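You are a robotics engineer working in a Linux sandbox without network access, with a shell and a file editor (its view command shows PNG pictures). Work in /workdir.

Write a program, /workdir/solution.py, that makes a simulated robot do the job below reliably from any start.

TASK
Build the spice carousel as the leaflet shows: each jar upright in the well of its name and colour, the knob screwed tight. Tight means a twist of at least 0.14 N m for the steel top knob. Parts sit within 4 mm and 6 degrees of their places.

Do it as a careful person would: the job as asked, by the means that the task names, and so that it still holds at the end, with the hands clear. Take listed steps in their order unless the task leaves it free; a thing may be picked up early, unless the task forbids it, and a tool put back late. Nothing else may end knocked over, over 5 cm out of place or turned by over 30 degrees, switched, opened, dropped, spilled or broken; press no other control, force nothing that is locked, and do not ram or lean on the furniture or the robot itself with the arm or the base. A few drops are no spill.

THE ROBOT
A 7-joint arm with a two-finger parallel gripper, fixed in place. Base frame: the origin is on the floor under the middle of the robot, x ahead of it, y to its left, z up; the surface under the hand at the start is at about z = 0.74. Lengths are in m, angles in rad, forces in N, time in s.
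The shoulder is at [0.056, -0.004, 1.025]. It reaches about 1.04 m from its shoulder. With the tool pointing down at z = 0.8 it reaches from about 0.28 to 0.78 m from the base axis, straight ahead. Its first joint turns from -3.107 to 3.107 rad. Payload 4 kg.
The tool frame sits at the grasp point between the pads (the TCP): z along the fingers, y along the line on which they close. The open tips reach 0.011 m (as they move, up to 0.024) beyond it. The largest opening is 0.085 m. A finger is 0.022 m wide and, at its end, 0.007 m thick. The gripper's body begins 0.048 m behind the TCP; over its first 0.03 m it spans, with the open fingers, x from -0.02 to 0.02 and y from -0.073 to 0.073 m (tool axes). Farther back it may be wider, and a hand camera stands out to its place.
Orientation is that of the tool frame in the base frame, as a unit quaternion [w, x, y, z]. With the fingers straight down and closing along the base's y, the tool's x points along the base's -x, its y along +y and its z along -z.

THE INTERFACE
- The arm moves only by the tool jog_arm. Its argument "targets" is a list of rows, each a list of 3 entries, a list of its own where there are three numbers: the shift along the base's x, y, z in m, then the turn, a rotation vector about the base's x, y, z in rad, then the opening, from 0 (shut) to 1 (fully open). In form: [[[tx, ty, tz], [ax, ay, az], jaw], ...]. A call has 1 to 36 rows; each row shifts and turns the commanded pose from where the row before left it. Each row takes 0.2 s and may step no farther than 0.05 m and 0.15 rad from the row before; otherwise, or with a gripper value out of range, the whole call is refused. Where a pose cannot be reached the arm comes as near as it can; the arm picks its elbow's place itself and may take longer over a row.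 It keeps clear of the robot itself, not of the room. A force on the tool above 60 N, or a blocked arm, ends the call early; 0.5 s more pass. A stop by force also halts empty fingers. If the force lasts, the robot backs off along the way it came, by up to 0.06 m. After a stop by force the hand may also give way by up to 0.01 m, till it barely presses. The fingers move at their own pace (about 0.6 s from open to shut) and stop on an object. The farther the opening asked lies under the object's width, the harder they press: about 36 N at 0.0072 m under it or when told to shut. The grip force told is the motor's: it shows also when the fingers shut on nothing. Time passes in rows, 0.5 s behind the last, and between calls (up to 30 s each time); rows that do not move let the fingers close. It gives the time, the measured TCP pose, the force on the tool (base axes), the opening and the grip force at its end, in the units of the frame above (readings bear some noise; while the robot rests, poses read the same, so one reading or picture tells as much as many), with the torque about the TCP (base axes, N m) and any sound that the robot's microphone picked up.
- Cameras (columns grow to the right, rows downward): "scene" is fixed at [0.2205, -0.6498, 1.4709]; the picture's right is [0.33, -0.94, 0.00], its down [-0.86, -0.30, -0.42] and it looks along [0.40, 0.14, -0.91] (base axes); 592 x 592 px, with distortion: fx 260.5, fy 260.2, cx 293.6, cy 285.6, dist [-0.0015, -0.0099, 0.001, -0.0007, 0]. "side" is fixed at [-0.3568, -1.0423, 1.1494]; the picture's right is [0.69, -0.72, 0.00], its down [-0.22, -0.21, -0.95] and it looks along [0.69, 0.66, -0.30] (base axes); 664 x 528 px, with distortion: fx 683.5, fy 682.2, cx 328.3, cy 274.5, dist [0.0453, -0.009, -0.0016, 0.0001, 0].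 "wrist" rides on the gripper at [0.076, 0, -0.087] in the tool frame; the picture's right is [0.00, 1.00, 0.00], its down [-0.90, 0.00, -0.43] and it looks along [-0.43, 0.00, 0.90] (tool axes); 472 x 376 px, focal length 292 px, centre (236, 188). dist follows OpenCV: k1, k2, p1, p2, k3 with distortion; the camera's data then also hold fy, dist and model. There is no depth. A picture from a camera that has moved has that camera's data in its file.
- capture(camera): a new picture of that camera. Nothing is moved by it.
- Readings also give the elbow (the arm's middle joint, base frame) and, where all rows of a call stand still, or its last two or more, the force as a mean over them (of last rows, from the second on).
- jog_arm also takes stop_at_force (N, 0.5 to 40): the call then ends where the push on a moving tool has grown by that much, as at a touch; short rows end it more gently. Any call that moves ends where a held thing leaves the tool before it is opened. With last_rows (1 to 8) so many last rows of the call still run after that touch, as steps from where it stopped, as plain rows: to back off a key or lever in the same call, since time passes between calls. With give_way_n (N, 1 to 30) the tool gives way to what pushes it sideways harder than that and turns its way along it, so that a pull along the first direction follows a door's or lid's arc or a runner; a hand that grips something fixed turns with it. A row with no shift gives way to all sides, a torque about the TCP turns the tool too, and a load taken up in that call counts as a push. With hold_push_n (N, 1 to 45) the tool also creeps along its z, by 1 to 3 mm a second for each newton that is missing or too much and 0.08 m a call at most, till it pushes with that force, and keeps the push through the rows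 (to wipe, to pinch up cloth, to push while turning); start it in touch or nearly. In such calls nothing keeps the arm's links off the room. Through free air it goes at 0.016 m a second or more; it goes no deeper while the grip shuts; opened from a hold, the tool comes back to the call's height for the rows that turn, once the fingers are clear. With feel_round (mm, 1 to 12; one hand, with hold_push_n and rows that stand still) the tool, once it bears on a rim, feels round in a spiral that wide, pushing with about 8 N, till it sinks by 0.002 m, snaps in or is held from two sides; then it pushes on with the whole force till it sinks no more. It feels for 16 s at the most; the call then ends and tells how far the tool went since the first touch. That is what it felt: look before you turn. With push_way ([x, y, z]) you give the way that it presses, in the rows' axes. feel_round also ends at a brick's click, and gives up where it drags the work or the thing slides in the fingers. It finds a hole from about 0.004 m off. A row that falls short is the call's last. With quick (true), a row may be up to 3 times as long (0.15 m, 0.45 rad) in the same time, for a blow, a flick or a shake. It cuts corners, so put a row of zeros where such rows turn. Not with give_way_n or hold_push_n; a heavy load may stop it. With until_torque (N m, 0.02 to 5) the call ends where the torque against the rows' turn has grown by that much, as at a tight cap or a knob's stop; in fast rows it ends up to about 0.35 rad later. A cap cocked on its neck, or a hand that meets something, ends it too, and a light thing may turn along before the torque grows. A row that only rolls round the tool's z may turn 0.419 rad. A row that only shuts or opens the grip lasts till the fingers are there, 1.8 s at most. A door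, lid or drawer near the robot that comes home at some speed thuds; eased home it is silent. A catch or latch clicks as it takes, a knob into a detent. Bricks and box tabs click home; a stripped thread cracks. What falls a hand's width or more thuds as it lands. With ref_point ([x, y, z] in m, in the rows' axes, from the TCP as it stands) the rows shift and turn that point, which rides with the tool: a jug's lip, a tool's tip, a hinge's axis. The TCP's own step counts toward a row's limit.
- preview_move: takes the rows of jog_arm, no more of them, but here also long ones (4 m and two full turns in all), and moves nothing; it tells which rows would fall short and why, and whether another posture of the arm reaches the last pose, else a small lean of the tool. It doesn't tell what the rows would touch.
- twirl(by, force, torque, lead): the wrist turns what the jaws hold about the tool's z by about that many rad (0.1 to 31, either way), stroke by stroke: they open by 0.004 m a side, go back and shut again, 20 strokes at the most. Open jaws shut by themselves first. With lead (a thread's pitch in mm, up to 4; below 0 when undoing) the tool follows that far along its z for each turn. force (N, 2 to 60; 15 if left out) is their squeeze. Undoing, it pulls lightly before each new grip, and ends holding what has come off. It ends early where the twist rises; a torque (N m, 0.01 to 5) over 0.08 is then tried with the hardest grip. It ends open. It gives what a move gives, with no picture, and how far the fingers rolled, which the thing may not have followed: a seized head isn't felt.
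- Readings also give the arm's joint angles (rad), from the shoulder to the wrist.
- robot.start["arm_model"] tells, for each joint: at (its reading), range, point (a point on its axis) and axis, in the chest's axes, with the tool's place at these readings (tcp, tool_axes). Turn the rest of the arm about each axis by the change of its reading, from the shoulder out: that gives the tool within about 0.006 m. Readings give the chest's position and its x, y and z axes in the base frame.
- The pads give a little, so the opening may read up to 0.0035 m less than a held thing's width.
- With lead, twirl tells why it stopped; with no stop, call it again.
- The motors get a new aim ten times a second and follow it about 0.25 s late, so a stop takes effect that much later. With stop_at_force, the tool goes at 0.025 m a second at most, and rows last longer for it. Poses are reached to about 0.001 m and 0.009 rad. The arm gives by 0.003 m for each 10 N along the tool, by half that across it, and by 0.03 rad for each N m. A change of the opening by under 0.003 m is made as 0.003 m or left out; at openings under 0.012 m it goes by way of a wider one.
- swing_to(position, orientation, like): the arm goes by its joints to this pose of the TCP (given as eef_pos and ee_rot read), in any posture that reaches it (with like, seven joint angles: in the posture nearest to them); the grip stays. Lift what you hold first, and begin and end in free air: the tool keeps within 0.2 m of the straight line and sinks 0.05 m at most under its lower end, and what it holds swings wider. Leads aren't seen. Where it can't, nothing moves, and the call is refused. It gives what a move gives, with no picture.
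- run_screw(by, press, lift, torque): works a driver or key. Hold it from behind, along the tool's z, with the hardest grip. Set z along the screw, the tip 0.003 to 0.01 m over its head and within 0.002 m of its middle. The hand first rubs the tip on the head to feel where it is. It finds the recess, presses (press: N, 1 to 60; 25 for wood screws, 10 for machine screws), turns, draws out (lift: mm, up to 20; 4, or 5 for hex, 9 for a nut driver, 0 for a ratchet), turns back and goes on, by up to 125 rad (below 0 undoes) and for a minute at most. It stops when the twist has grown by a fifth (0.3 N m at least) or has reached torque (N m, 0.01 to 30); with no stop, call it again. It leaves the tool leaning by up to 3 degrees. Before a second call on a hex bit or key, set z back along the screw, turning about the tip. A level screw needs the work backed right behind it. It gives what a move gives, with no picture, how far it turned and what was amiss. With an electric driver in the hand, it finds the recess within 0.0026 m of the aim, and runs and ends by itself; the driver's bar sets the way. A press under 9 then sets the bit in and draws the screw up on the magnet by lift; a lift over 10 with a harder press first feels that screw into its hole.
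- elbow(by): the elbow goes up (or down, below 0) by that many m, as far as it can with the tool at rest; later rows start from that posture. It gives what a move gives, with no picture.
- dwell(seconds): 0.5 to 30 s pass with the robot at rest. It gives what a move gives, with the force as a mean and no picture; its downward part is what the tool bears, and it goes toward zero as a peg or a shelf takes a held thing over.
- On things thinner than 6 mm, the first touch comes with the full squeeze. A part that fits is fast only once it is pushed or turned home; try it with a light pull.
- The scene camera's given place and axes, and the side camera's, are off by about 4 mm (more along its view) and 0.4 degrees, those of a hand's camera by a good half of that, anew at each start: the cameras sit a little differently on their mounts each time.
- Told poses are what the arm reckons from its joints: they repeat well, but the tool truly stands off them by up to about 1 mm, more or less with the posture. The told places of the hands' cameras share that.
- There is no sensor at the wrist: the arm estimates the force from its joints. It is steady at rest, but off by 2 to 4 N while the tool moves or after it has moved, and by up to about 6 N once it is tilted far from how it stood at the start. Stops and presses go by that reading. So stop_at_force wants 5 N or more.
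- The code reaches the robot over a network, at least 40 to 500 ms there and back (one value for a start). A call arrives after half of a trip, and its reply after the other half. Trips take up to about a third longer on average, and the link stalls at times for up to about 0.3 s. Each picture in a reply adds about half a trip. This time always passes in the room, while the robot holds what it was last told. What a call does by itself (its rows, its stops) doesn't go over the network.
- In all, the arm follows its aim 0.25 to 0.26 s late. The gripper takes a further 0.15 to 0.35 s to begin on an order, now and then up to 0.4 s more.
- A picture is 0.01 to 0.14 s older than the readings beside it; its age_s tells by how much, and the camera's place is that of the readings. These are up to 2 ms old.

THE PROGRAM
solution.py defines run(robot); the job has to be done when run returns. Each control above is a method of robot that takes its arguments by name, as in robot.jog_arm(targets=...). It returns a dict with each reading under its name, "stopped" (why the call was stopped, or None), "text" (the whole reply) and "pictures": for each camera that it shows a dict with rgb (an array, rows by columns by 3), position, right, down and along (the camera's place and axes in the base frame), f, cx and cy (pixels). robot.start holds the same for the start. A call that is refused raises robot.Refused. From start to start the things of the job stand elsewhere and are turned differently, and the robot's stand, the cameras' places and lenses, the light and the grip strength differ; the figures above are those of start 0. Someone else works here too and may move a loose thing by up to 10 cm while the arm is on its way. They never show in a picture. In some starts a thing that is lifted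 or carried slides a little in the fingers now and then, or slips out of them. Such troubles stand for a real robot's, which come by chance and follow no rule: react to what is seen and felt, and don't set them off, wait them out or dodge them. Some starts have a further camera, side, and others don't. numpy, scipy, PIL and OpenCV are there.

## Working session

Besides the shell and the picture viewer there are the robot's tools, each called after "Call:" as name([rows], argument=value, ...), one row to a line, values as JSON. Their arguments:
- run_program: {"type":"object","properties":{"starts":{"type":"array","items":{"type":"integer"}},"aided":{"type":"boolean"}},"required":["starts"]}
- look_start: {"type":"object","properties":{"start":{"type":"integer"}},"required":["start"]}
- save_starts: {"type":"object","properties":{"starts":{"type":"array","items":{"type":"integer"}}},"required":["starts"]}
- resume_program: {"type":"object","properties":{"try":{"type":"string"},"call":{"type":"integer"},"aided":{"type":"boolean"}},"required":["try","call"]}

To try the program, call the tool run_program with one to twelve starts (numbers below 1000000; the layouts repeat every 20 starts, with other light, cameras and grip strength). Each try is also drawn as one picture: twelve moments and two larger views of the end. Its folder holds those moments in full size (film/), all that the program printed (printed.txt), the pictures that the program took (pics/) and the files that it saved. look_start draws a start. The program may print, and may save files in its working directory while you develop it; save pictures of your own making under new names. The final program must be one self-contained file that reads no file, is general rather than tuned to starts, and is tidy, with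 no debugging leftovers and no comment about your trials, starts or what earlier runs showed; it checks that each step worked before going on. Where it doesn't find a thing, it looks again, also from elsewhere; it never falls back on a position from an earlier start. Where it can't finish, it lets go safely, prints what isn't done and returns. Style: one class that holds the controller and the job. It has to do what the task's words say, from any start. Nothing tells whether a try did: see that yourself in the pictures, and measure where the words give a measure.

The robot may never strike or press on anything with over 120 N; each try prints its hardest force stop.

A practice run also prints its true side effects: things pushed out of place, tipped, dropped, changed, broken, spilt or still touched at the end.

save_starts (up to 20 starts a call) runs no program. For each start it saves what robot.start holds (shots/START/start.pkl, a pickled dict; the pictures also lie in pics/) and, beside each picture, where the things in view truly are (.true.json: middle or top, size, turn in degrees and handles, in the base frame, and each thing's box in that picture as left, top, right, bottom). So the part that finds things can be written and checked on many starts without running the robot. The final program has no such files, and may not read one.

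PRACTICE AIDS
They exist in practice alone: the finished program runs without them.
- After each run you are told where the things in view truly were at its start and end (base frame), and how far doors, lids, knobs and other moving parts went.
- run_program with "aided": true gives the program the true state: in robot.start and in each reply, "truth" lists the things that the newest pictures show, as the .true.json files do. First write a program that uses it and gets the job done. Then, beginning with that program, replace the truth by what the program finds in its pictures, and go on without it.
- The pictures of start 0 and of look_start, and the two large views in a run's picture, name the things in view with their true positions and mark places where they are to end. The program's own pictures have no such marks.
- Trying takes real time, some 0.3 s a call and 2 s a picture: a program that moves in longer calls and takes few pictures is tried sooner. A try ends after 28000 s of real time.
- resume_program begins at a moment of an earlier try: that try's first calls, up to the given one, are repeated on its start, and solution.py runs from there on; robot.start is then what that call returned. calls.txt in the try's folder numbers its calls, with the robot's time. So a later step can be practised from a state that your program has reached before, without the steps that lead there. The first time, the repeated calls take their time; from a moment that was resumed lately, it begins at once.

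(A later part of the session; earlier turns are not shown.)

View /workdir/v/sc0.png

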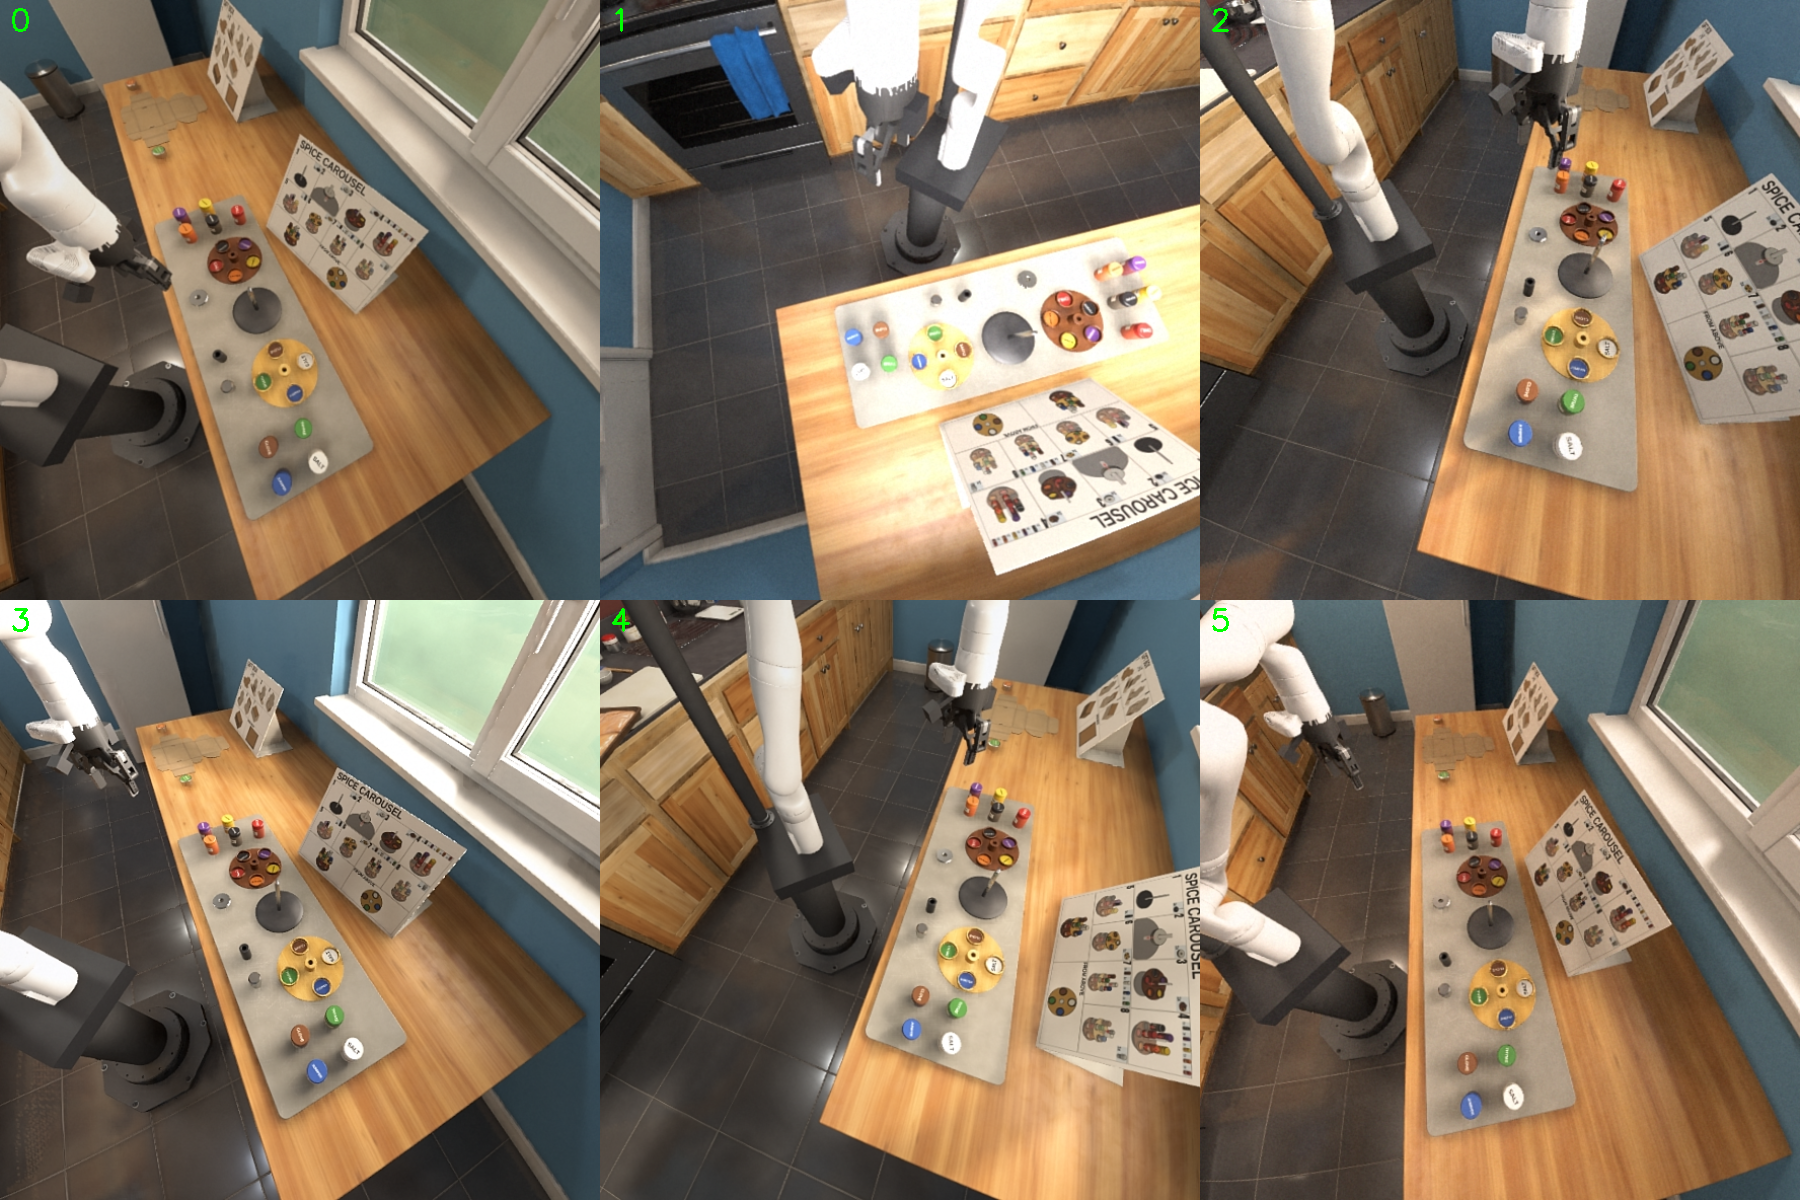

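View /workdir/v/leaf0.png

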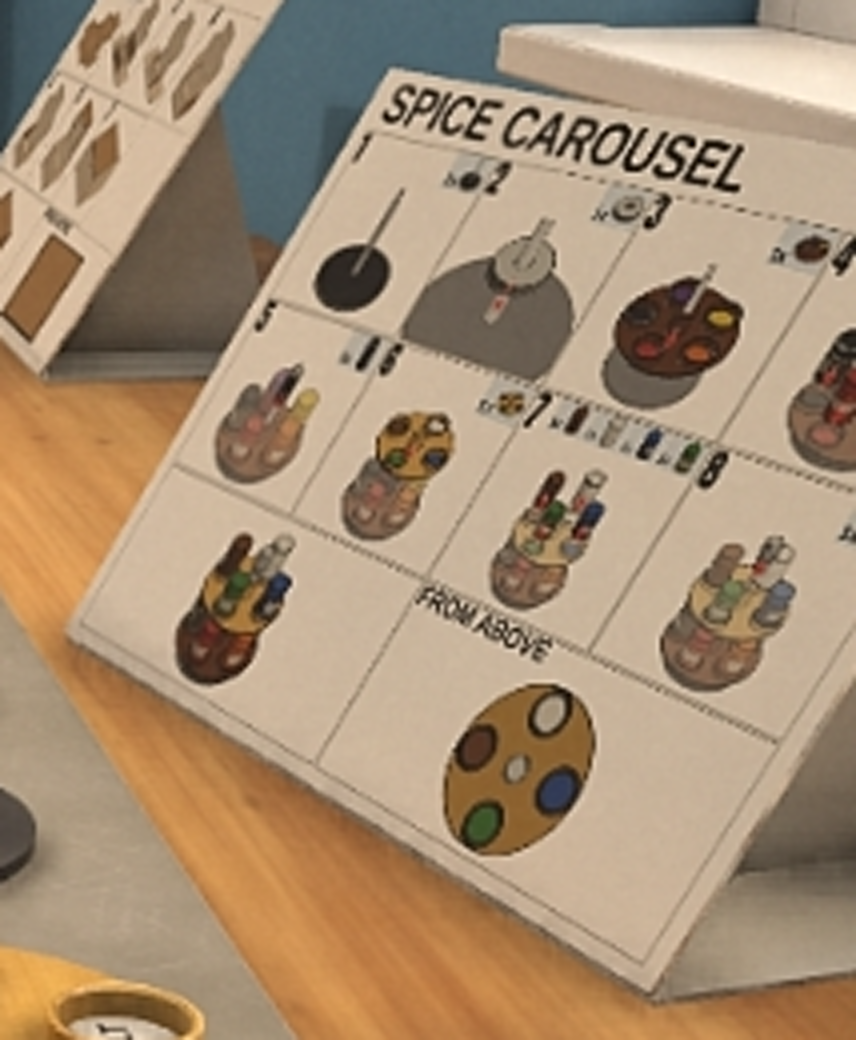

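View /workdir/v/sc1.png

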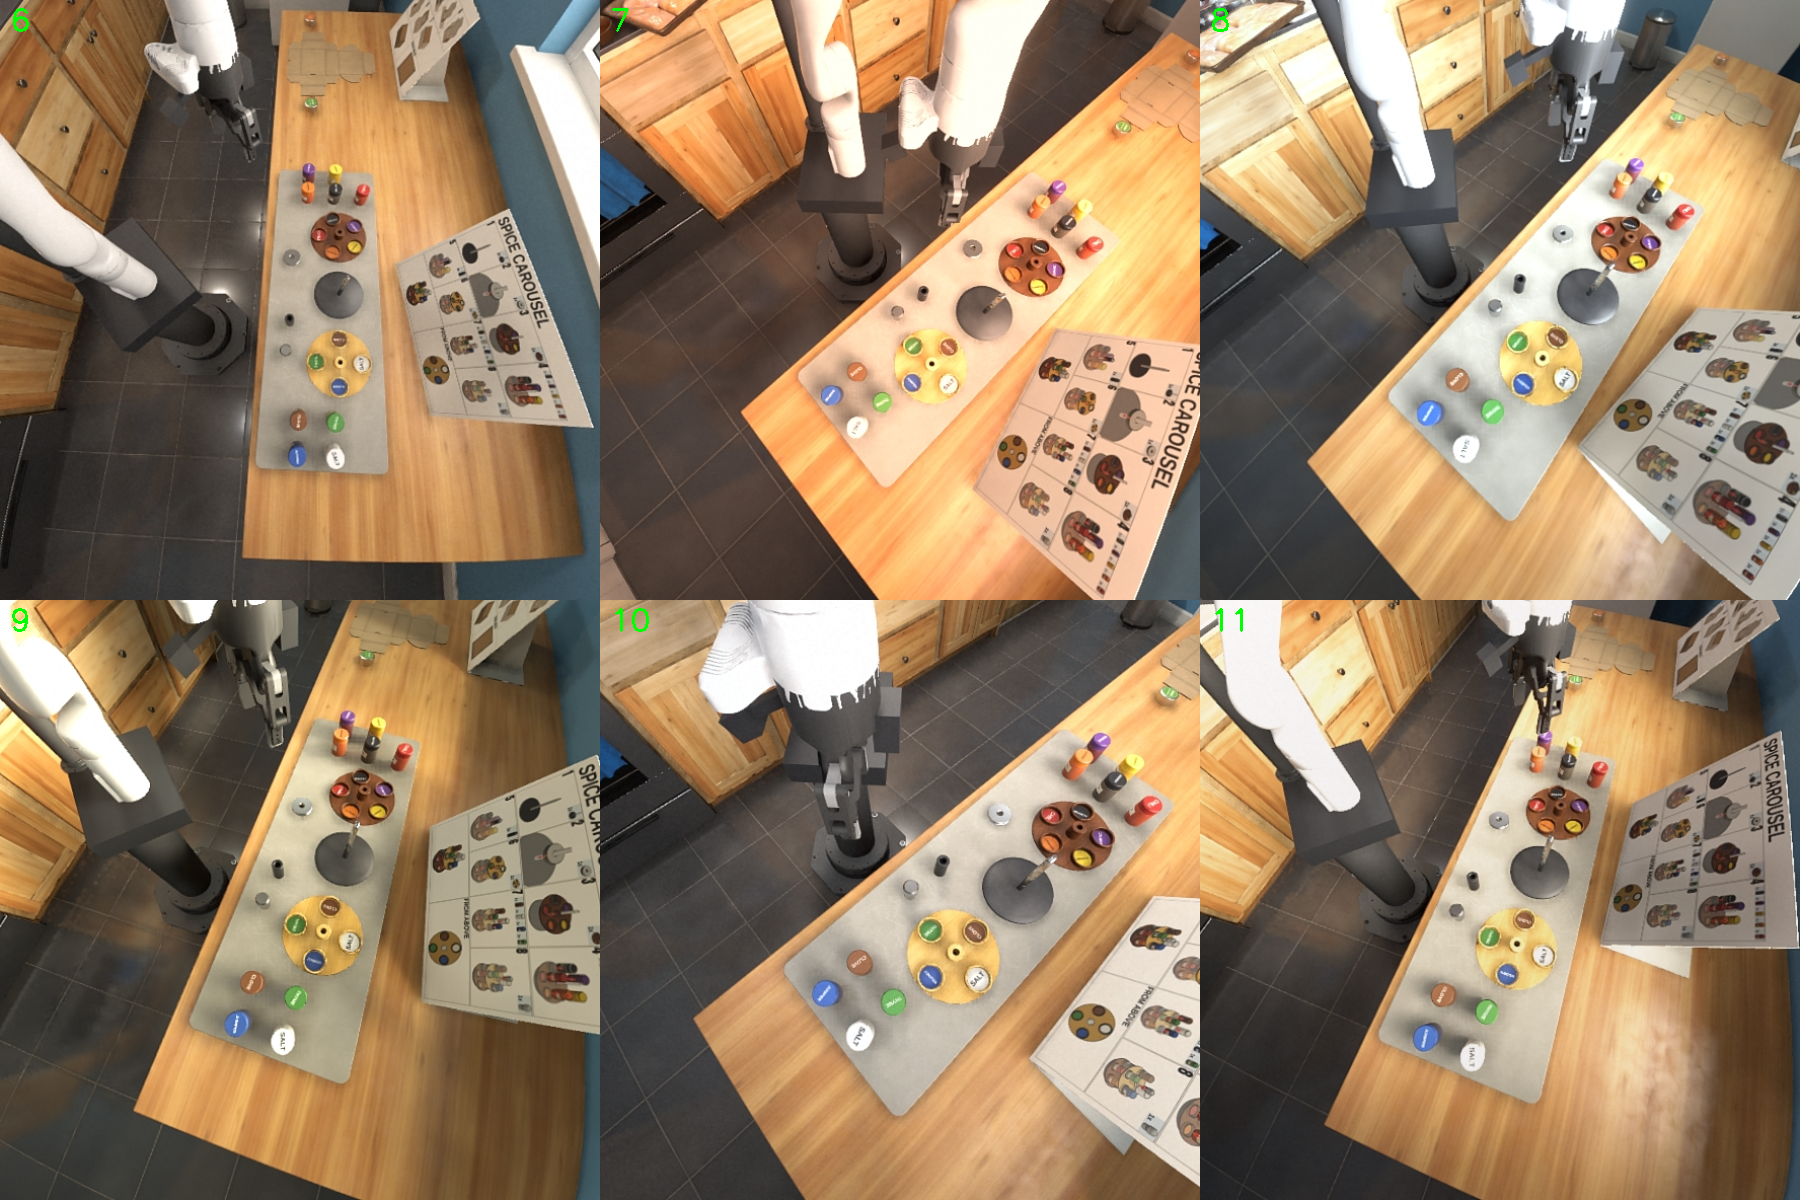

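View /workdir/v/sc2.png

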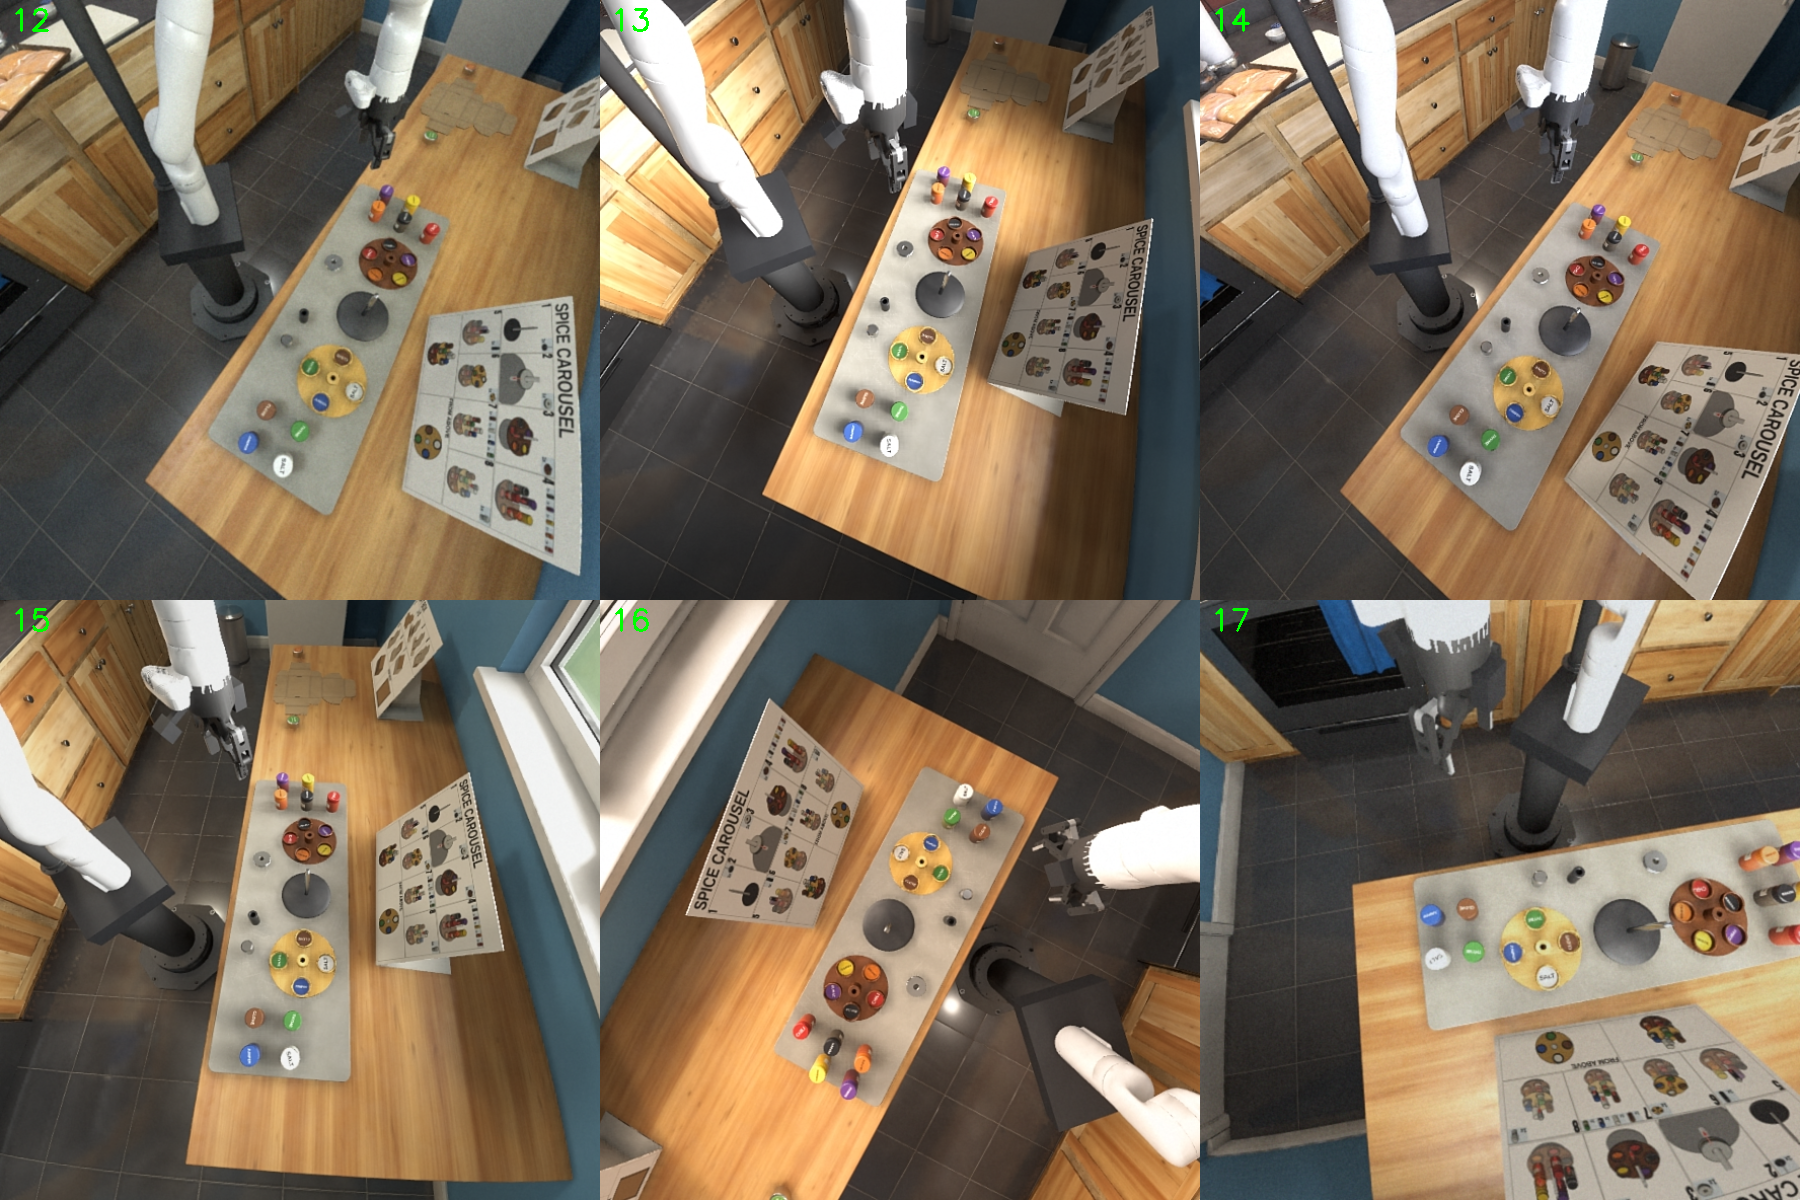

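```bash
cd /workdir && python3 -c "
import json,pickle,numpy as np
for s in range(20):
    th={}
    for c in ['scene','wrist','side']:
        try:
            for t in json.load(open(f'shots/{s}/pics/000_{c}.true.json'))['things']: th[t['name']]=t
        except Exception as e: pass
    b=np.array(th['carousel base']['centre'][:2]); a=np.array(th['sumac jar']['centre'][:2])-np.array(th['juniper jar']['centre'][:2]); yaw=np.arctan2(a[1],a[0])
    R=np.array([[np.cos(yaw),np.sin(yaw)],[-np.sin(yaw),np.cos(yaw)]])
    print(s,b,round(np.degrees(yaw),1),len(th),' '.join(n.split()[0][:4]+n.split()[-1][0]+':%d,%d'%tuple(np.round(1000*R@(np.array(t['centre'][:2])-b))) for n,t in th.items()))
"
```

```text
0 [ 0.436 -0.461] 44.9 16 carob:0,0 steeb:110,140 chilj:325,-70 cayej:324,100 turmj:397,15 sumaj:397,100 peppj:325,15 walnt:188,0 thymj:-324,15 junij:-396,100 saltj:-396,15 clovj:-324,100 bambt:-188,0 blacs:-84,135 steek:-164,140 wideb:0,40
1 [ 0.451 -0.451] 44.8 15 carob:0,0 steeb:111,140 chilj:324,-70 cayej:325,100 turmj:397,15 sumaj:396,100 peppj:324,15 walnt:189,0 thymj:-324,14 junij:-396,100 saltj:-395,15 clovj:-324,100 bambt:-187,0 blacs:-85,135 steek:-165,139
2 [ 0.447 -0.454] 44.1 16 carob:0,0 steeb:110,140 chilj:324,-70 cayej:324,100 turmj:396,15 sumaj:396,100 peppj:324,15 walnt:187,-1 thymj:-325,15 junij:-396,100 saltj:-396,15 clovj:-324,101 bambt:-188,0 blacs:-85,135 steek:-165,140 wideb:0,40
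3 [ 0.442 -0.458] 46.3 15 carob:0,0 steeb:110,140 chilj:324,-69 cayej:323,100 turmj:396,16 sumaj:395,100 peppj:324,15 walnt:188,0 thymj:-324,15 junij:-396,100 saltj:-396,15 clovj:-324,100 bambt:-188,0 blacs:-85,136 steek:-165,139
4 [ 0.451 -0.426] 45.6 16 carob:0,0 steeb:110,140 chilj:325,-70 cayej:324,100 turmj:397,15 sumaj:396,100 peppj:324,15 walnt:189,0 thymj:-324,15 junij:-396,100 saltj:-396,14 clovj:-324,99 bambt:-187,0 blacs:-84,135 steek:-165,140 wideb:0,40
5 [ 0.462 -0.446] 45.8 15 carob:0,0 steeb:110,139 chilj:324,-70 cayej:324,100 turmj:396,14 sumaj:396,99 peppj:323,14 walnt:187,-1 thymj:-324,15 junij:-396,99 saltj:-396,14 clovj:-324,99 bambt:-188,0 blacs:-85,135 steek:-165,140
6 [ 0.454 -0.429] 43.9 16 carob:0,0 steeb:110,140 chilj:324,-70 cayej:324,100 turmj:396,15 sumaj:396,100 peppj:324,15 walnt:187,0 thymj:-324,15 junij:-396,100 saltj:-396,15 clovj:-324,100 bambt:-188,1 blacs:-85,135 steek:-165,140 wideb:0,40
7 [ 0.432 -0.46 ] 44.0 16 carob:0,0 steeb:110,140 chilj:324,-71 cayej:324,100 turmj:395,15 sumaj:396,100 peppj:324,14 walnt:187,0 thymj:-324,15 junij:-396,100 saltj:-396,16 clovj:-324,100 bambt:-189,0 blacs:-85,135 steek:-165,140 wideb:-1,40
8 [ 0.455 -0.441] 44.6 16 carob:0,0 steeb:110,140 chilj:324,-71 cayej:324,99 turmj:396,14 sumaj:396,100 peppj:324,15 walnt:188,0 thymj:-324,15 junij:-396,100 saltj:-396,16 clovj:-324,100 bambt:-188,0 blacs:-85,134 steek:-165,140 wideb:0,40
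9 [ 0.452 -0.457] 44.2 16 carob:0,0 steeb:110,140 chilj:324,-70 cayej:324,101 turmj:396,16 sumaj:396,100 peppj:324,15 walnt:187,1 thymj:-324,15 junij:-396,100 saltj:-396,16 clovj:-324,100 bambt:-188,0 blacs:-85,135 steek:-165,140 wideb:0,40
10 [ 0.452 -0.434] 46.0 16 carob:0,0 steeb:110,139 chilj:323,-70 cayej:324,100 turmj:396,15 sumaj:396,100 peppj:323,15 walnt:187,0 thymj:-324,15 junij:-396,100 saltj:-396,15 clovj:-324,100 bambt:-189,0 blacs:-85,134 steek:-165,139 wideb:0,40
11 [ 0.434 -0.444] 45.2 16 carob:0,0 steeb:110,140 chilj:324,-69 cayej:323,100 turmj:396,16 sumaj:396,100 peppj:324,15 walnt:188,-1 thymj:-324,15 junij:-396,100 saltj:-396,15 clovj:-324,100 bambt:-187,0 blacs:-85,135 steek:-165,140 wideb:0,40
12 [ 0.444 -0.454] 47.7 16 carob:0,0 steeb:111,140 chilj:324,-70 cayej:324,100 turmj:396,15 sumaj:396,99 peppj:324,15 walnt:188,0 thymj:-324,14 junij:-396,99 saltj:-396,14 clovj:-324,99 bambt:-188,0 blacs:-85,135 steek:-165,139 wideb:0,40
13 [ 0.448 -0.45 ] 46.9 16 carob:0,0 steeb:109,141 chilj:324,-70 cayej:324,100 turmj:396,16 sumaj:396,100 peppj:324,15 walnt:188,1 thymj:-324,16 junij:-396,100 saltj:-396,16 clovj:-324,101 bambt:-188,1 blacs:-85,135 steek:-165,140 wideb:0,41
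14 [ 0.443 -0.451] 44.7 16 carob:0,0 steeb:110,141 chilj:324,-70 cayej:324,100 turmj:396,15 sumaj:396,100 peppj:324,15 walnt:187,0 thymj:-325,16 junij:-396,100 saltj:-396,16 clovj:-324,101 bambt:-188,0 blacs:-86,135 steek:-165,141 wideb:0,41
15 [ 0.442 -0.435] 44.4 16 carob:0,0 steeb:110,140 chilj:323,-70 cayej:324,100 turmj:396,16 sumaj:396,100 peppj:324,15 walnt:187,0 thymj:-325,14 junij:-396,100 saltj:-396,14 clovj:-325,100 bambt:-188,-1 blacs:-86,134 steek:-166,140 wideb:0,40
16 [ 0.441 -0.447] 45.6 16 carob:0,0 steeb:110,140 chilj:324,-70 cayej:323,100 turmj:396,14 sumaj:396,99 peppj:324,15 walnt:188,0 thymj:-324,14 junij:-396,99 saltj:-397,15 clovj:-324,99 bambt:-188,-1 blacs:-86,134 steek:-165,140 wideb:0,40
17 [ 0.421 -0.449] 44.7 15 carob:0,0 steeb:110,139 chilj:324,-70 cayej:324,100 turmj:396,15 sumaj:395,100 peppj:324,14 walnt:188,0 thymj:-325,15 junij:-397,100 saltj:-396,15 clovj:-324,100 bambt:-189,0 blacs:-85,135 steek:-166,140
18 [ 0.458 -0.441] 43.9 16 carob:0,0 steeb:110,140 chilj:324,-70 cayej:323,99 turmj:396,14 sumaj:396,99 peppj:324,15 walnt:188,-1 thymj:-324,14 junij:-396,99 saltj:-396,14 clovj:-324,99 bambt:-188,-1 blacs:-85,135 steek:-165,140 wideb:0,39
19 [ 0.468 -0.438] 45.4 16 carob:0,0 steeb:111,140 chilj:324,-71 cayej:325,100 turmj:396,14 sumaj:396,100 peppj:324,15 walnt:188,0 thymj:-324,15 junij:-396,100 saltj:-396,14 clovj:-324,99 bambt:-188,0 blacs:-85,134 steek:-164,140 wideb:0,40
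```

```bash
mkdir -p /workdir/dev && cd /workdir && cat > dev/geo.py <<'E'
import numpy as np, cv2, json, pickle
def loadcam(p):
    c=json.load(open(p.replace('.png','.json')))
    c={k:(np.array(v) if isinstance(v,list) else v) for k,v in c.items()}
    c['rgb']=cv2.imread(p)[:,:,::-1].copy()
    return c
def K(c): return np.array([[c['f'],0,c['cx']],[0,c.get('fy',c['f']),c['cy']],[0,0,1.]])
def ray(c,uv):
    p=cv2.undistortPoints(np.array(uv,float).reshape(-1,1,2),K(c),np.array(c.get('dist',np.zeros(5)),float)).reshape(-1,2)
    d=p[:,:1]*c['right']+p[:,1:]*c['down']+c['along']
    return d
def onz(c,uv,z):
    d=ray(c,uv); return c['position']+d*((z-c['position'][2])/d[:,2:])
def proj(c,P):
    P=np.array(P,float).reshape(-1,3)-c['position']
    Q=P@np.array([c['right'],c['down'],c['along']]).T
    return cv2.projectPoints(Q,np.zeros(3),np.zeros(3),K(c),np.array(c.get('dist',np.zeros(5)),float))[0].reshape(-1,2)
def tri(obs):
    A=np.zeros((3,3));b=np.zeros(3)
    for c,uv in obs:
        d=ray(c,uv)[0]; d/=np.linalg.norm(d); M=np.eye(3)-np.outer(d,d); A+=M; b+=M@c['position']
    return np.linalg.solve(A,b)
E
python3 -c "
import sys; sys.path.insert(0,'dev')
from geo import *
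a=loadcam('shots/0/pics/000_scene.png'); b=loadcam('shots/0/pics/000_side.png')
k=592/600
print(tri([(a,(300*k,135*k)),(b,(450+388/4,120+68/4))]))
print(tri([(a,(267*k,227*k)),(b,(450+68/4,120+638/4))]))
print(tri([(a,(357*k,311*k)),(b,(450+652/4,120+998/4))]))
"
```

```text
[ 0.85588101 -0.44061541  1.00818148]
[ 0.72785704 -0.36893339  0.74504926]
[ 0.53178483 -0.72926158  0.74125946]
```

```bash
cd /workdir && cat > dev/base.py <<'E'
import numpy as np, cv2, math
from scipy.spatial.transform import Rotation as Rot
CAM_T=np.array([0.076,0,-0.087])
CAM_R=np.array([[0,1,0],[-0.9033,0,-0.4291],[-0.4291,0,0.9033]])
def q2R(q): return Rot.from_quat([q[1],q[2],q[3],q[0]]).as_matrix()
def R2q(R):
    q=Rot.from_matrix(R).as_quat(); return [float(q[3]),float(q[0]),float(q[1]),float(q[2])]
def down(psi):
    c,s=math.cos(psi),math.sin(psi)
    return np.array([[c,s,0],[s,-c,0],[0,0,-1.]])
class B:
    def __init__(s,robot):
        s.r=robot; s.last=robot.start; s.p=np.array(s.last['eef_pos']); s.R=q2R(s.last['ee_rot']); s.jaw=min(1.0,s.last['finger_gap']/0.085)
    def rows(s,p,R,jaw,step=0.045,ang=0.14):
        d=np.array(p)-s.p; a=Rot.from_matrix(R@s.R.T).as_rotvec()
        n=max(1,int(math.ceil(max(np.linalg.norm(d)/step,np.linalg.norm(a)/ang))))
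        return [[(d/n).tolist(),(a/n).tolist(),jaw]]*n
    def move(s,p=None,R=None,jaw=None,step=0.045,ang=0.14,**kw):
        p=s.p if p is None else np.array(p,float); R=s.R if R is None else R; jaw=s.jaw if jaw is None else jaw
        rows=s.rows(p,R,jaw,step,ang)
        for i in range(0,len(rows),36):
            s.last=s.r.jog_arm(targets=rows[i:i+36],**kw)
            if s.last['stopped']: break
        s.jaw=jaw
        if s.last['stopped']:
            print('STOP',s.last['stopped']); s.p=np.array(s.last['eef_pos']); s.R=q2R(s.last['ee_rot'])
        else: s.p=p; s.R=R
        return s.last
    def swing(s,p,R,like=None):
        kw={} if like is None else {'like':like}
        s.last=s.r.swing_to(position=list(map(float,p)),orientation=R2q(R),**kw); s.p=np.array(p,float); s.R=R
        return s.last
    def campose(s,c,along,right):
        along=np.array(along,float); along/=np.linalg.norm(along); right=np.array(right,float); right-=along*(right@along); right/=np.linalg.norm(right)
        Rc=np.array([right,np.cross(along,right),along]).T
        R=Rc@CAM_R
        return np.array(c)-R@CAM_T,R
    def show(s,tag=''):
        l=s.last; print(tag,l['time'],'p',l['eef_pos'],'cmd',s.p.round(4),'F',l['wrist_force'],'T',l['ft_torque'],'gap',l['finger_gap'],l['gripper_force'],'q',l['joint angles'])
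E
cat > dev/e1.py <<'E'
def run(robot):
    b=B(robot)
    BL=np.array([0.728,-0.369,0.742]); rt=np.array([-0.478,-0.878,0]); up=np.array([0.42,-0.237,0.875]); n=np.cross(rt,up)
    b.move([0.35,-0.3,1.1]); print(b.last['text']); print(b.last.keys(), list(b.last['pictures']))
    view=n+np.array([0,0,0.45]); view/=np.linalg.norm(view)
    for u,v,d in [(0.205,0.15,0.36),(0.1,0.2,0.2),(0.3,0.2,0.2),(0.3,0.1,0.24),(0.1,0.1,0.24)]:
        t=BL+u*rt+v*up
        p,R=b.campose(t+d*view,-view,-rt)
        b.move(p,R); b.show()
        r=robot.capture(camera='wrist')
    print(r['text'])
    b.move(b.p+[0,0,0.05])
    b.move([0.4,-0.35,1.1],down(math.pi))
    for tgt,z in [((0.415,-0.284),0.81),((0.569,-0.328),0.86),((0.281,-0.425),0.86),((0.221,-0.478),0.86),((0.303,-0.594),0.86),((0.436,-0.461),0.94)]:
        b.move([b.p[0],b.p[1],1.0]); b.move([tgt[0],tgt[1],1.0],down(-math.pi*0.75)); b.move([tgt[0],tgt[1],z]); b.show()
        robot.capture(camera='wrist')
E
cat dev/base.py dev/e1.py > solution.py
```

```text
(no output)
```

Call:
run_program(starts=[0])

```text
start 0: the program ran to its end; ended at 64 s after 37 calls; force stops 0; side effects: none; picture: runs/002_start0/film.png
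truly, at the start (base frame, m): carousel base middle [0.436, -0.461, 0.829], turned -135.0 degrees; steel bearing middle [0.415, -0.284, 0.756], turned -135.0 degrees; chili jar middle [0.715, -0.281, 0.781], turned -149.0 degrees; cayenne jar middle [0.595, -0.161, 0.781], turned -126.0 degrees; turmeric jar middle [0.706, -0.17, 0.781], turned -115.0 degrees; sumac jar middle [0.646, -0.11, 0.781], turned -141.0 degrees; pepper jar middle [0.655, -0.221, 0.781], turned -132.0 degrees; walnut tier middle [0.569, -0.328, 0.768], turned -135.0 degrees; thyme jar middle [0.196, -0.679, 0.781], turned -149.0 degrees; juniper jar middle [0.085, -0.67, 0.781], turned -126.0 degrees; salt jar middle [0.145, -0.73, 0.781], turned -115.0 degrees; clove jar middle [0.136, -0.619, 0.781], turned -141.0 degrees; bamboo tier middle [0.303, -0.594, 0.768], turned -135.0 degrees; black spacer middle [0.281, -0.425, 0.778], turned -135.0 degrees; steel top knob middle [0.221, -0.478, 0.776], turned -135.0 degrees; wide grey board middle [0.408, -0.433, 0.746], turned -135.0 degrees
truly, at the end (base frame, m): carousel base middle [0.436, -0.461, 0.829], turned -135.0 degrees; steel bearing middle [0.415, -0.284, 0.756], turned -135.0 degrees; chili jar middle [0.715, -0.281, 0.781], turned -149.0 degrees; cayenne jar middle [0.595, -0.161, 0.781], turned -126.0 degrees; turmeric jar middle [0.706, -0.17, 0.781], turned -115.0 degrees; sumac jar middle [0.646, -0.11, 0.781], turned -141.0 degrees; pepper jar middle [0.655, -0.221, 0.781], turned -132.0 degrees; walnut tier middle [0.569, -0.328, 0.768], turned -135.0 degrees; thyme jar middle [0.196, -0.679, 0.781], turned -149.0 degrees; juniper jar middle [0.085, -0.67, 0.781], turned -126.0 degrees; salt jar middle [0.145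, -0.73, 0.781], turned -115.0 degrees; clove jar middle [0.136, -0.619, 0.781], turned -141.0 degrees; bamboo tier middle [0.303, -0.594, 0.768], turned -135.0 degrees; black spacer middle [0.281, -0.425, 0.778], turned -135.0 degrees; steel top knob middle [0.221, -0.478, 0.776], turned -135.0 degrees; wide grey board middle [0.408, -0.433, 0.746], turned -135.0 degrees
 -0.9, -3.4]
ft_torque: [0.04, 0.18, -0.03]
finger_gap: 0.0852
gripper_force: 0.0
joint angles: [-0.784, 0.246, 0.03, 1.398, -0.007, 1.496, -2.328]
elbow: [0.1291, -0.0759, 1.4331]
joints allow a turn about the tool's z of: [0.698, -6.283]
chest position: [0.0001, 0.0001, 1.0247]
chest axes: [[1.0, 0.0, -0.0001], [0.0, 1.0, 0.0], [0.0001, 0.0, 1.0]]
dict_keys(['stopped', 'text', 'time', 'eef_pos', 'ee_rot', 'wrist_force', 'ft_torque', 'finger_gap', 'gripper_force', 'joint angles', 'elbow', "joints allow a turn about the tool's z of", 'chest position', 'chest axes', 'pictures']) []
 3.7 p [0.5635, -0.5144, 1.0764] cmd [ 0.5635 -0.514   1.0761] F [3.2, 0.7, 0.6] T [-0.14, 0.45, -0.17] gap 0.0852 0.1 q [-0.815, 0.883, 0.124, 0.431, -0.206, 1.539, -2.787]
 7.0 p [0.6291, -0.5013, 1.0458] cmd [ 0.7309 -0.4861  1.0032] F [2.3, -0.6, -0.9] T [-0.07, 0.16, 0.04] gap 0.0852 0.0 q [-0.75, 1.107, 0.237, 0.042, -0.316, 1.686, -2.904]
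 10.3 p [0.6181, -0.5173, 1.0455] cmd [ 0.6353 -0.6617  1.0032] F [3.0, -1.2, -0.8] T [-0.02, 0.28, -0.03] gap 0.0852 0.0 q [-0.777, 1.11, 0.307, 0.035, -0.387, 1.682, -2.878]
 14.0 p [0.5519, -0.4811, 0.9864] cmd [ 0.5692 -0.6249  0.9449] F [3.2, -1.0, -1.1] T [-0.01, 0.37, -0.07] gap 0.0852 0.2 q [-0.686, 0.742, 0.297, 1.023, -0.353, 1.107, -2.653]
 17.4 p [0.6475, -0.3058, 0.9868] cmd [ 0.6648 -0.4493  0.9449] F [1.0, -0.3, -0.5] T [-0.15, -0.08, 0.01] gap 0.0852 0.1 q [-0.284, 0.672, 0.375, 1.169, -0.284, 1.016, -2.985]
taken
 28.4 p [0.3984, -0.1388, 0.8514] cmd [ 0.415 -0.284  0.81 ] F [1.7, -2.4, -1.8] T [0.22, 0.12, 0.08] gap 0.0852 0.1 q [-0.302, 0.417, 0.131, 2.066, -0.105, 0.658, -1.855]
 35.4 p [0.5515, -0.183, 0.9026] cmd [ 0.569 -0.328  0.86 ] F [3.2, 0.3, 0.2] T [-0.11, 0.36, -0.01] gap 0.0852 0.3 q [-0.276, 0.627, 0.152, 1.457, -0.12, 1.056, -1.901]
 43.5 p [0.2651, -0.2804, 0.9017] cmd [ 0.281 -0.425  0.86 ] F [1.5, -0.5, -2.2] T [0.01, 0.11, -0.02] gap 0.0852 0.0 q [-0.695, 0.291, 0.33, 2.053, -0.152, 0.819, -1.243]
 49.8 p [0.2042, -0.3338, 0.9011] cmd [ 0.221 -0.478  0.86 ] F [2.2, 0.8, -0.5] T [-0.27, 0.36, -0.05] gap 0.0852 0.0 q [-0.881, 0.332, 0.384, 2.004, -0.187, 0.843, -0.986]
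 56.6 p [0.2862, -0.4493, 0.9021] cmd [ 0.303 -0.594  0.86 ] F [3.0, -0.1, 1.5] T [-0.1, 0.39, -0.11] gap 0.0852 0.1 q [-0.888, 0.606, 0.37, 1.532, -0.258, 1.056, -1.03]
 63.0 p [0.419, -0.3173, 0.9813] cmd [ 0.436 -0.461  0.94 ] F [0.7, -0.5, -1.3] T [0.12, 0.1, -0.08] gap 0.0852 0.0 q [-0.518, 0.459, 0.337, 1.492, -0.176, 1.215, -1.475]
```

```bash
cd /workdir && ls runs/002_start0 runs/002_start0/pics; head -30 runs/002_start0/calls.txt | cut -c1-250; python3 -c "
import cv2,glob,numpy as np
f=sorted(glob.glob('runs/002_start0/pics/*wrist.png')); print(f)
ims=[cv2.resize(cv2.imread(x),None,fx=2,fy=2,interpolation=cv2.INTER_CUBIC) for x in f]
cv2.imwrite('v/a.png',np.vstack([np.hstack(ims[0:2]),np.hstack(ims[2:4])]))
"
```

```text
runs/002_start0:
calls.txt
film
film.png
pics
printed.txt
solution.py

runs/002_start0/pics:
000_scene.json
000_scene.png
000_side.json
000_side.png
000_wrist.json
000_wrist.png
003_wrist.json
003_wrist.png
006_wrist.json
006_wrist.png
008_wrist.json
008_wrist.png
011_wrist.json
011_wrist.png
013_wrist.json
013_wrist.png
021_wrist.json
021_wrist.png
026_wrist.json
026_wrist.png
031_wrist.json
031_wrist.png
036_wrist.json
036_wrist.png
041_wrist.json
041_wrist.png
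046_wrist.json
046_wrist.png
1 1.2 s jog_arm
2 3.7 s jog_arm
3 4.1 s capture
4 7.0 s jog_arm
5 7.4 s capture
6 10.3 s jog_arm
7 10.8 s capture
8 14.0 s jog_arm
9 14.4 s capture
10 17.4 s jog_arm
11 17.8 s capture
12 20.1 s jog_arm
13 22.6 s jog_arm
14 24.1 s jog_arm
15 26.5 s jog_arm
16 28.4 s jog_arm
17 28.9 s capture
18 31.1 s jog_arm
19 33.6 s jog_arm
20 35.4 s jog_arm
21 35.8 s capture
22 38.5 s jog_arm
23 41.0 s jog_arm
24 43.5 s jog_arm
25 43.9 s capture
26 46.6 s jog_arm
27 47.9 s jog_arm
28 49.8 s jog_arm
29 50.3 s capture
30 52.2 s jog_arm
['runs/002_start0/pics/000_wrist.png', 'runs/002_start0/pics/003_wrist.png', 'runs/002_start0/pics/006_wrist.png', 'runs/002_start0/pics/008_wrist.png', 'runs/002_start0/pics/011_wrist.png', 'runs/002_start0/pics/013_wrist.png', 'runs/002_start0/pics/021_wrist.png', 'runs/002_start0/pics/026_wrist.png', 'runs/002_start0/pics/031_wrist.png', 'runs/002_start0/pics/036_wrist.png', 'runs/002_start0/pics/041_wrist.png', 'runs/002_start0/pics/046_wrist.png']
```

View /workdir/v/a.png

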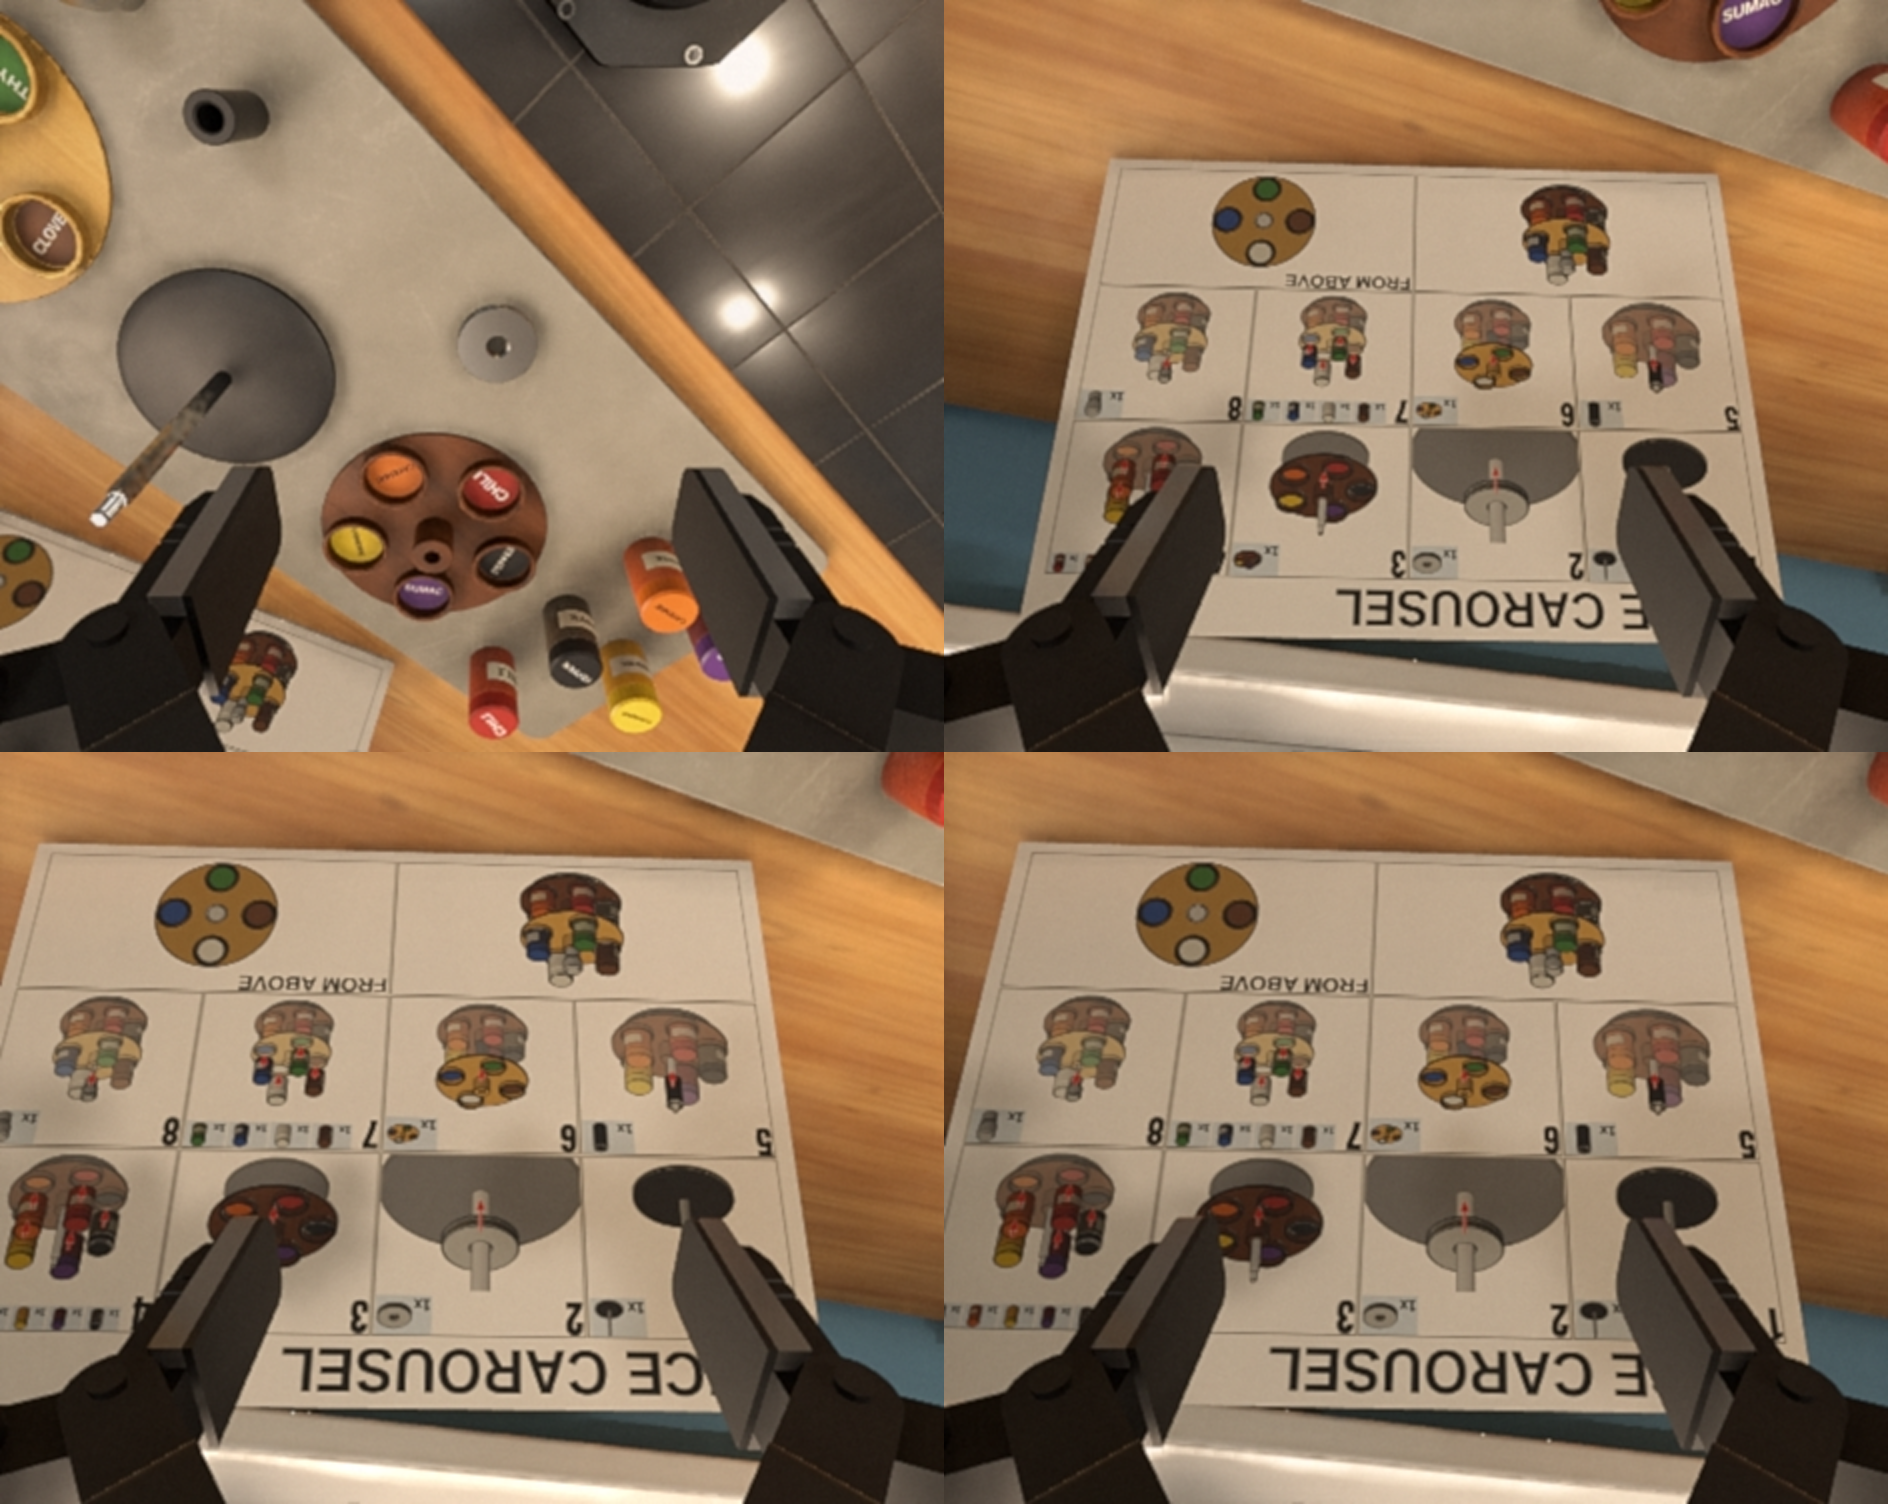

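```bash
cd /workdir && python3 -c "
import cv2,glob,numpy as np
f=sorted(glob.glob('runs/002_start0/pics/*wrist.png'))
ims=[cv2.resize(cv2.imread(x),None,fx=1.4,fy=1.4,interpolation=cv2.INTER_CUBIC) for x in f]
ims[4]=ims[4][::-1,::-1];ims[5]=ims[5][::-1,::-1]
cv2.imwrite('v/a.png',np.vstack([np.hstack([ims[4],ims[6],ims[7]]),np.hstack([ims[8],ims[9],ims[10]])]))
"
```

```text
(no output)
```

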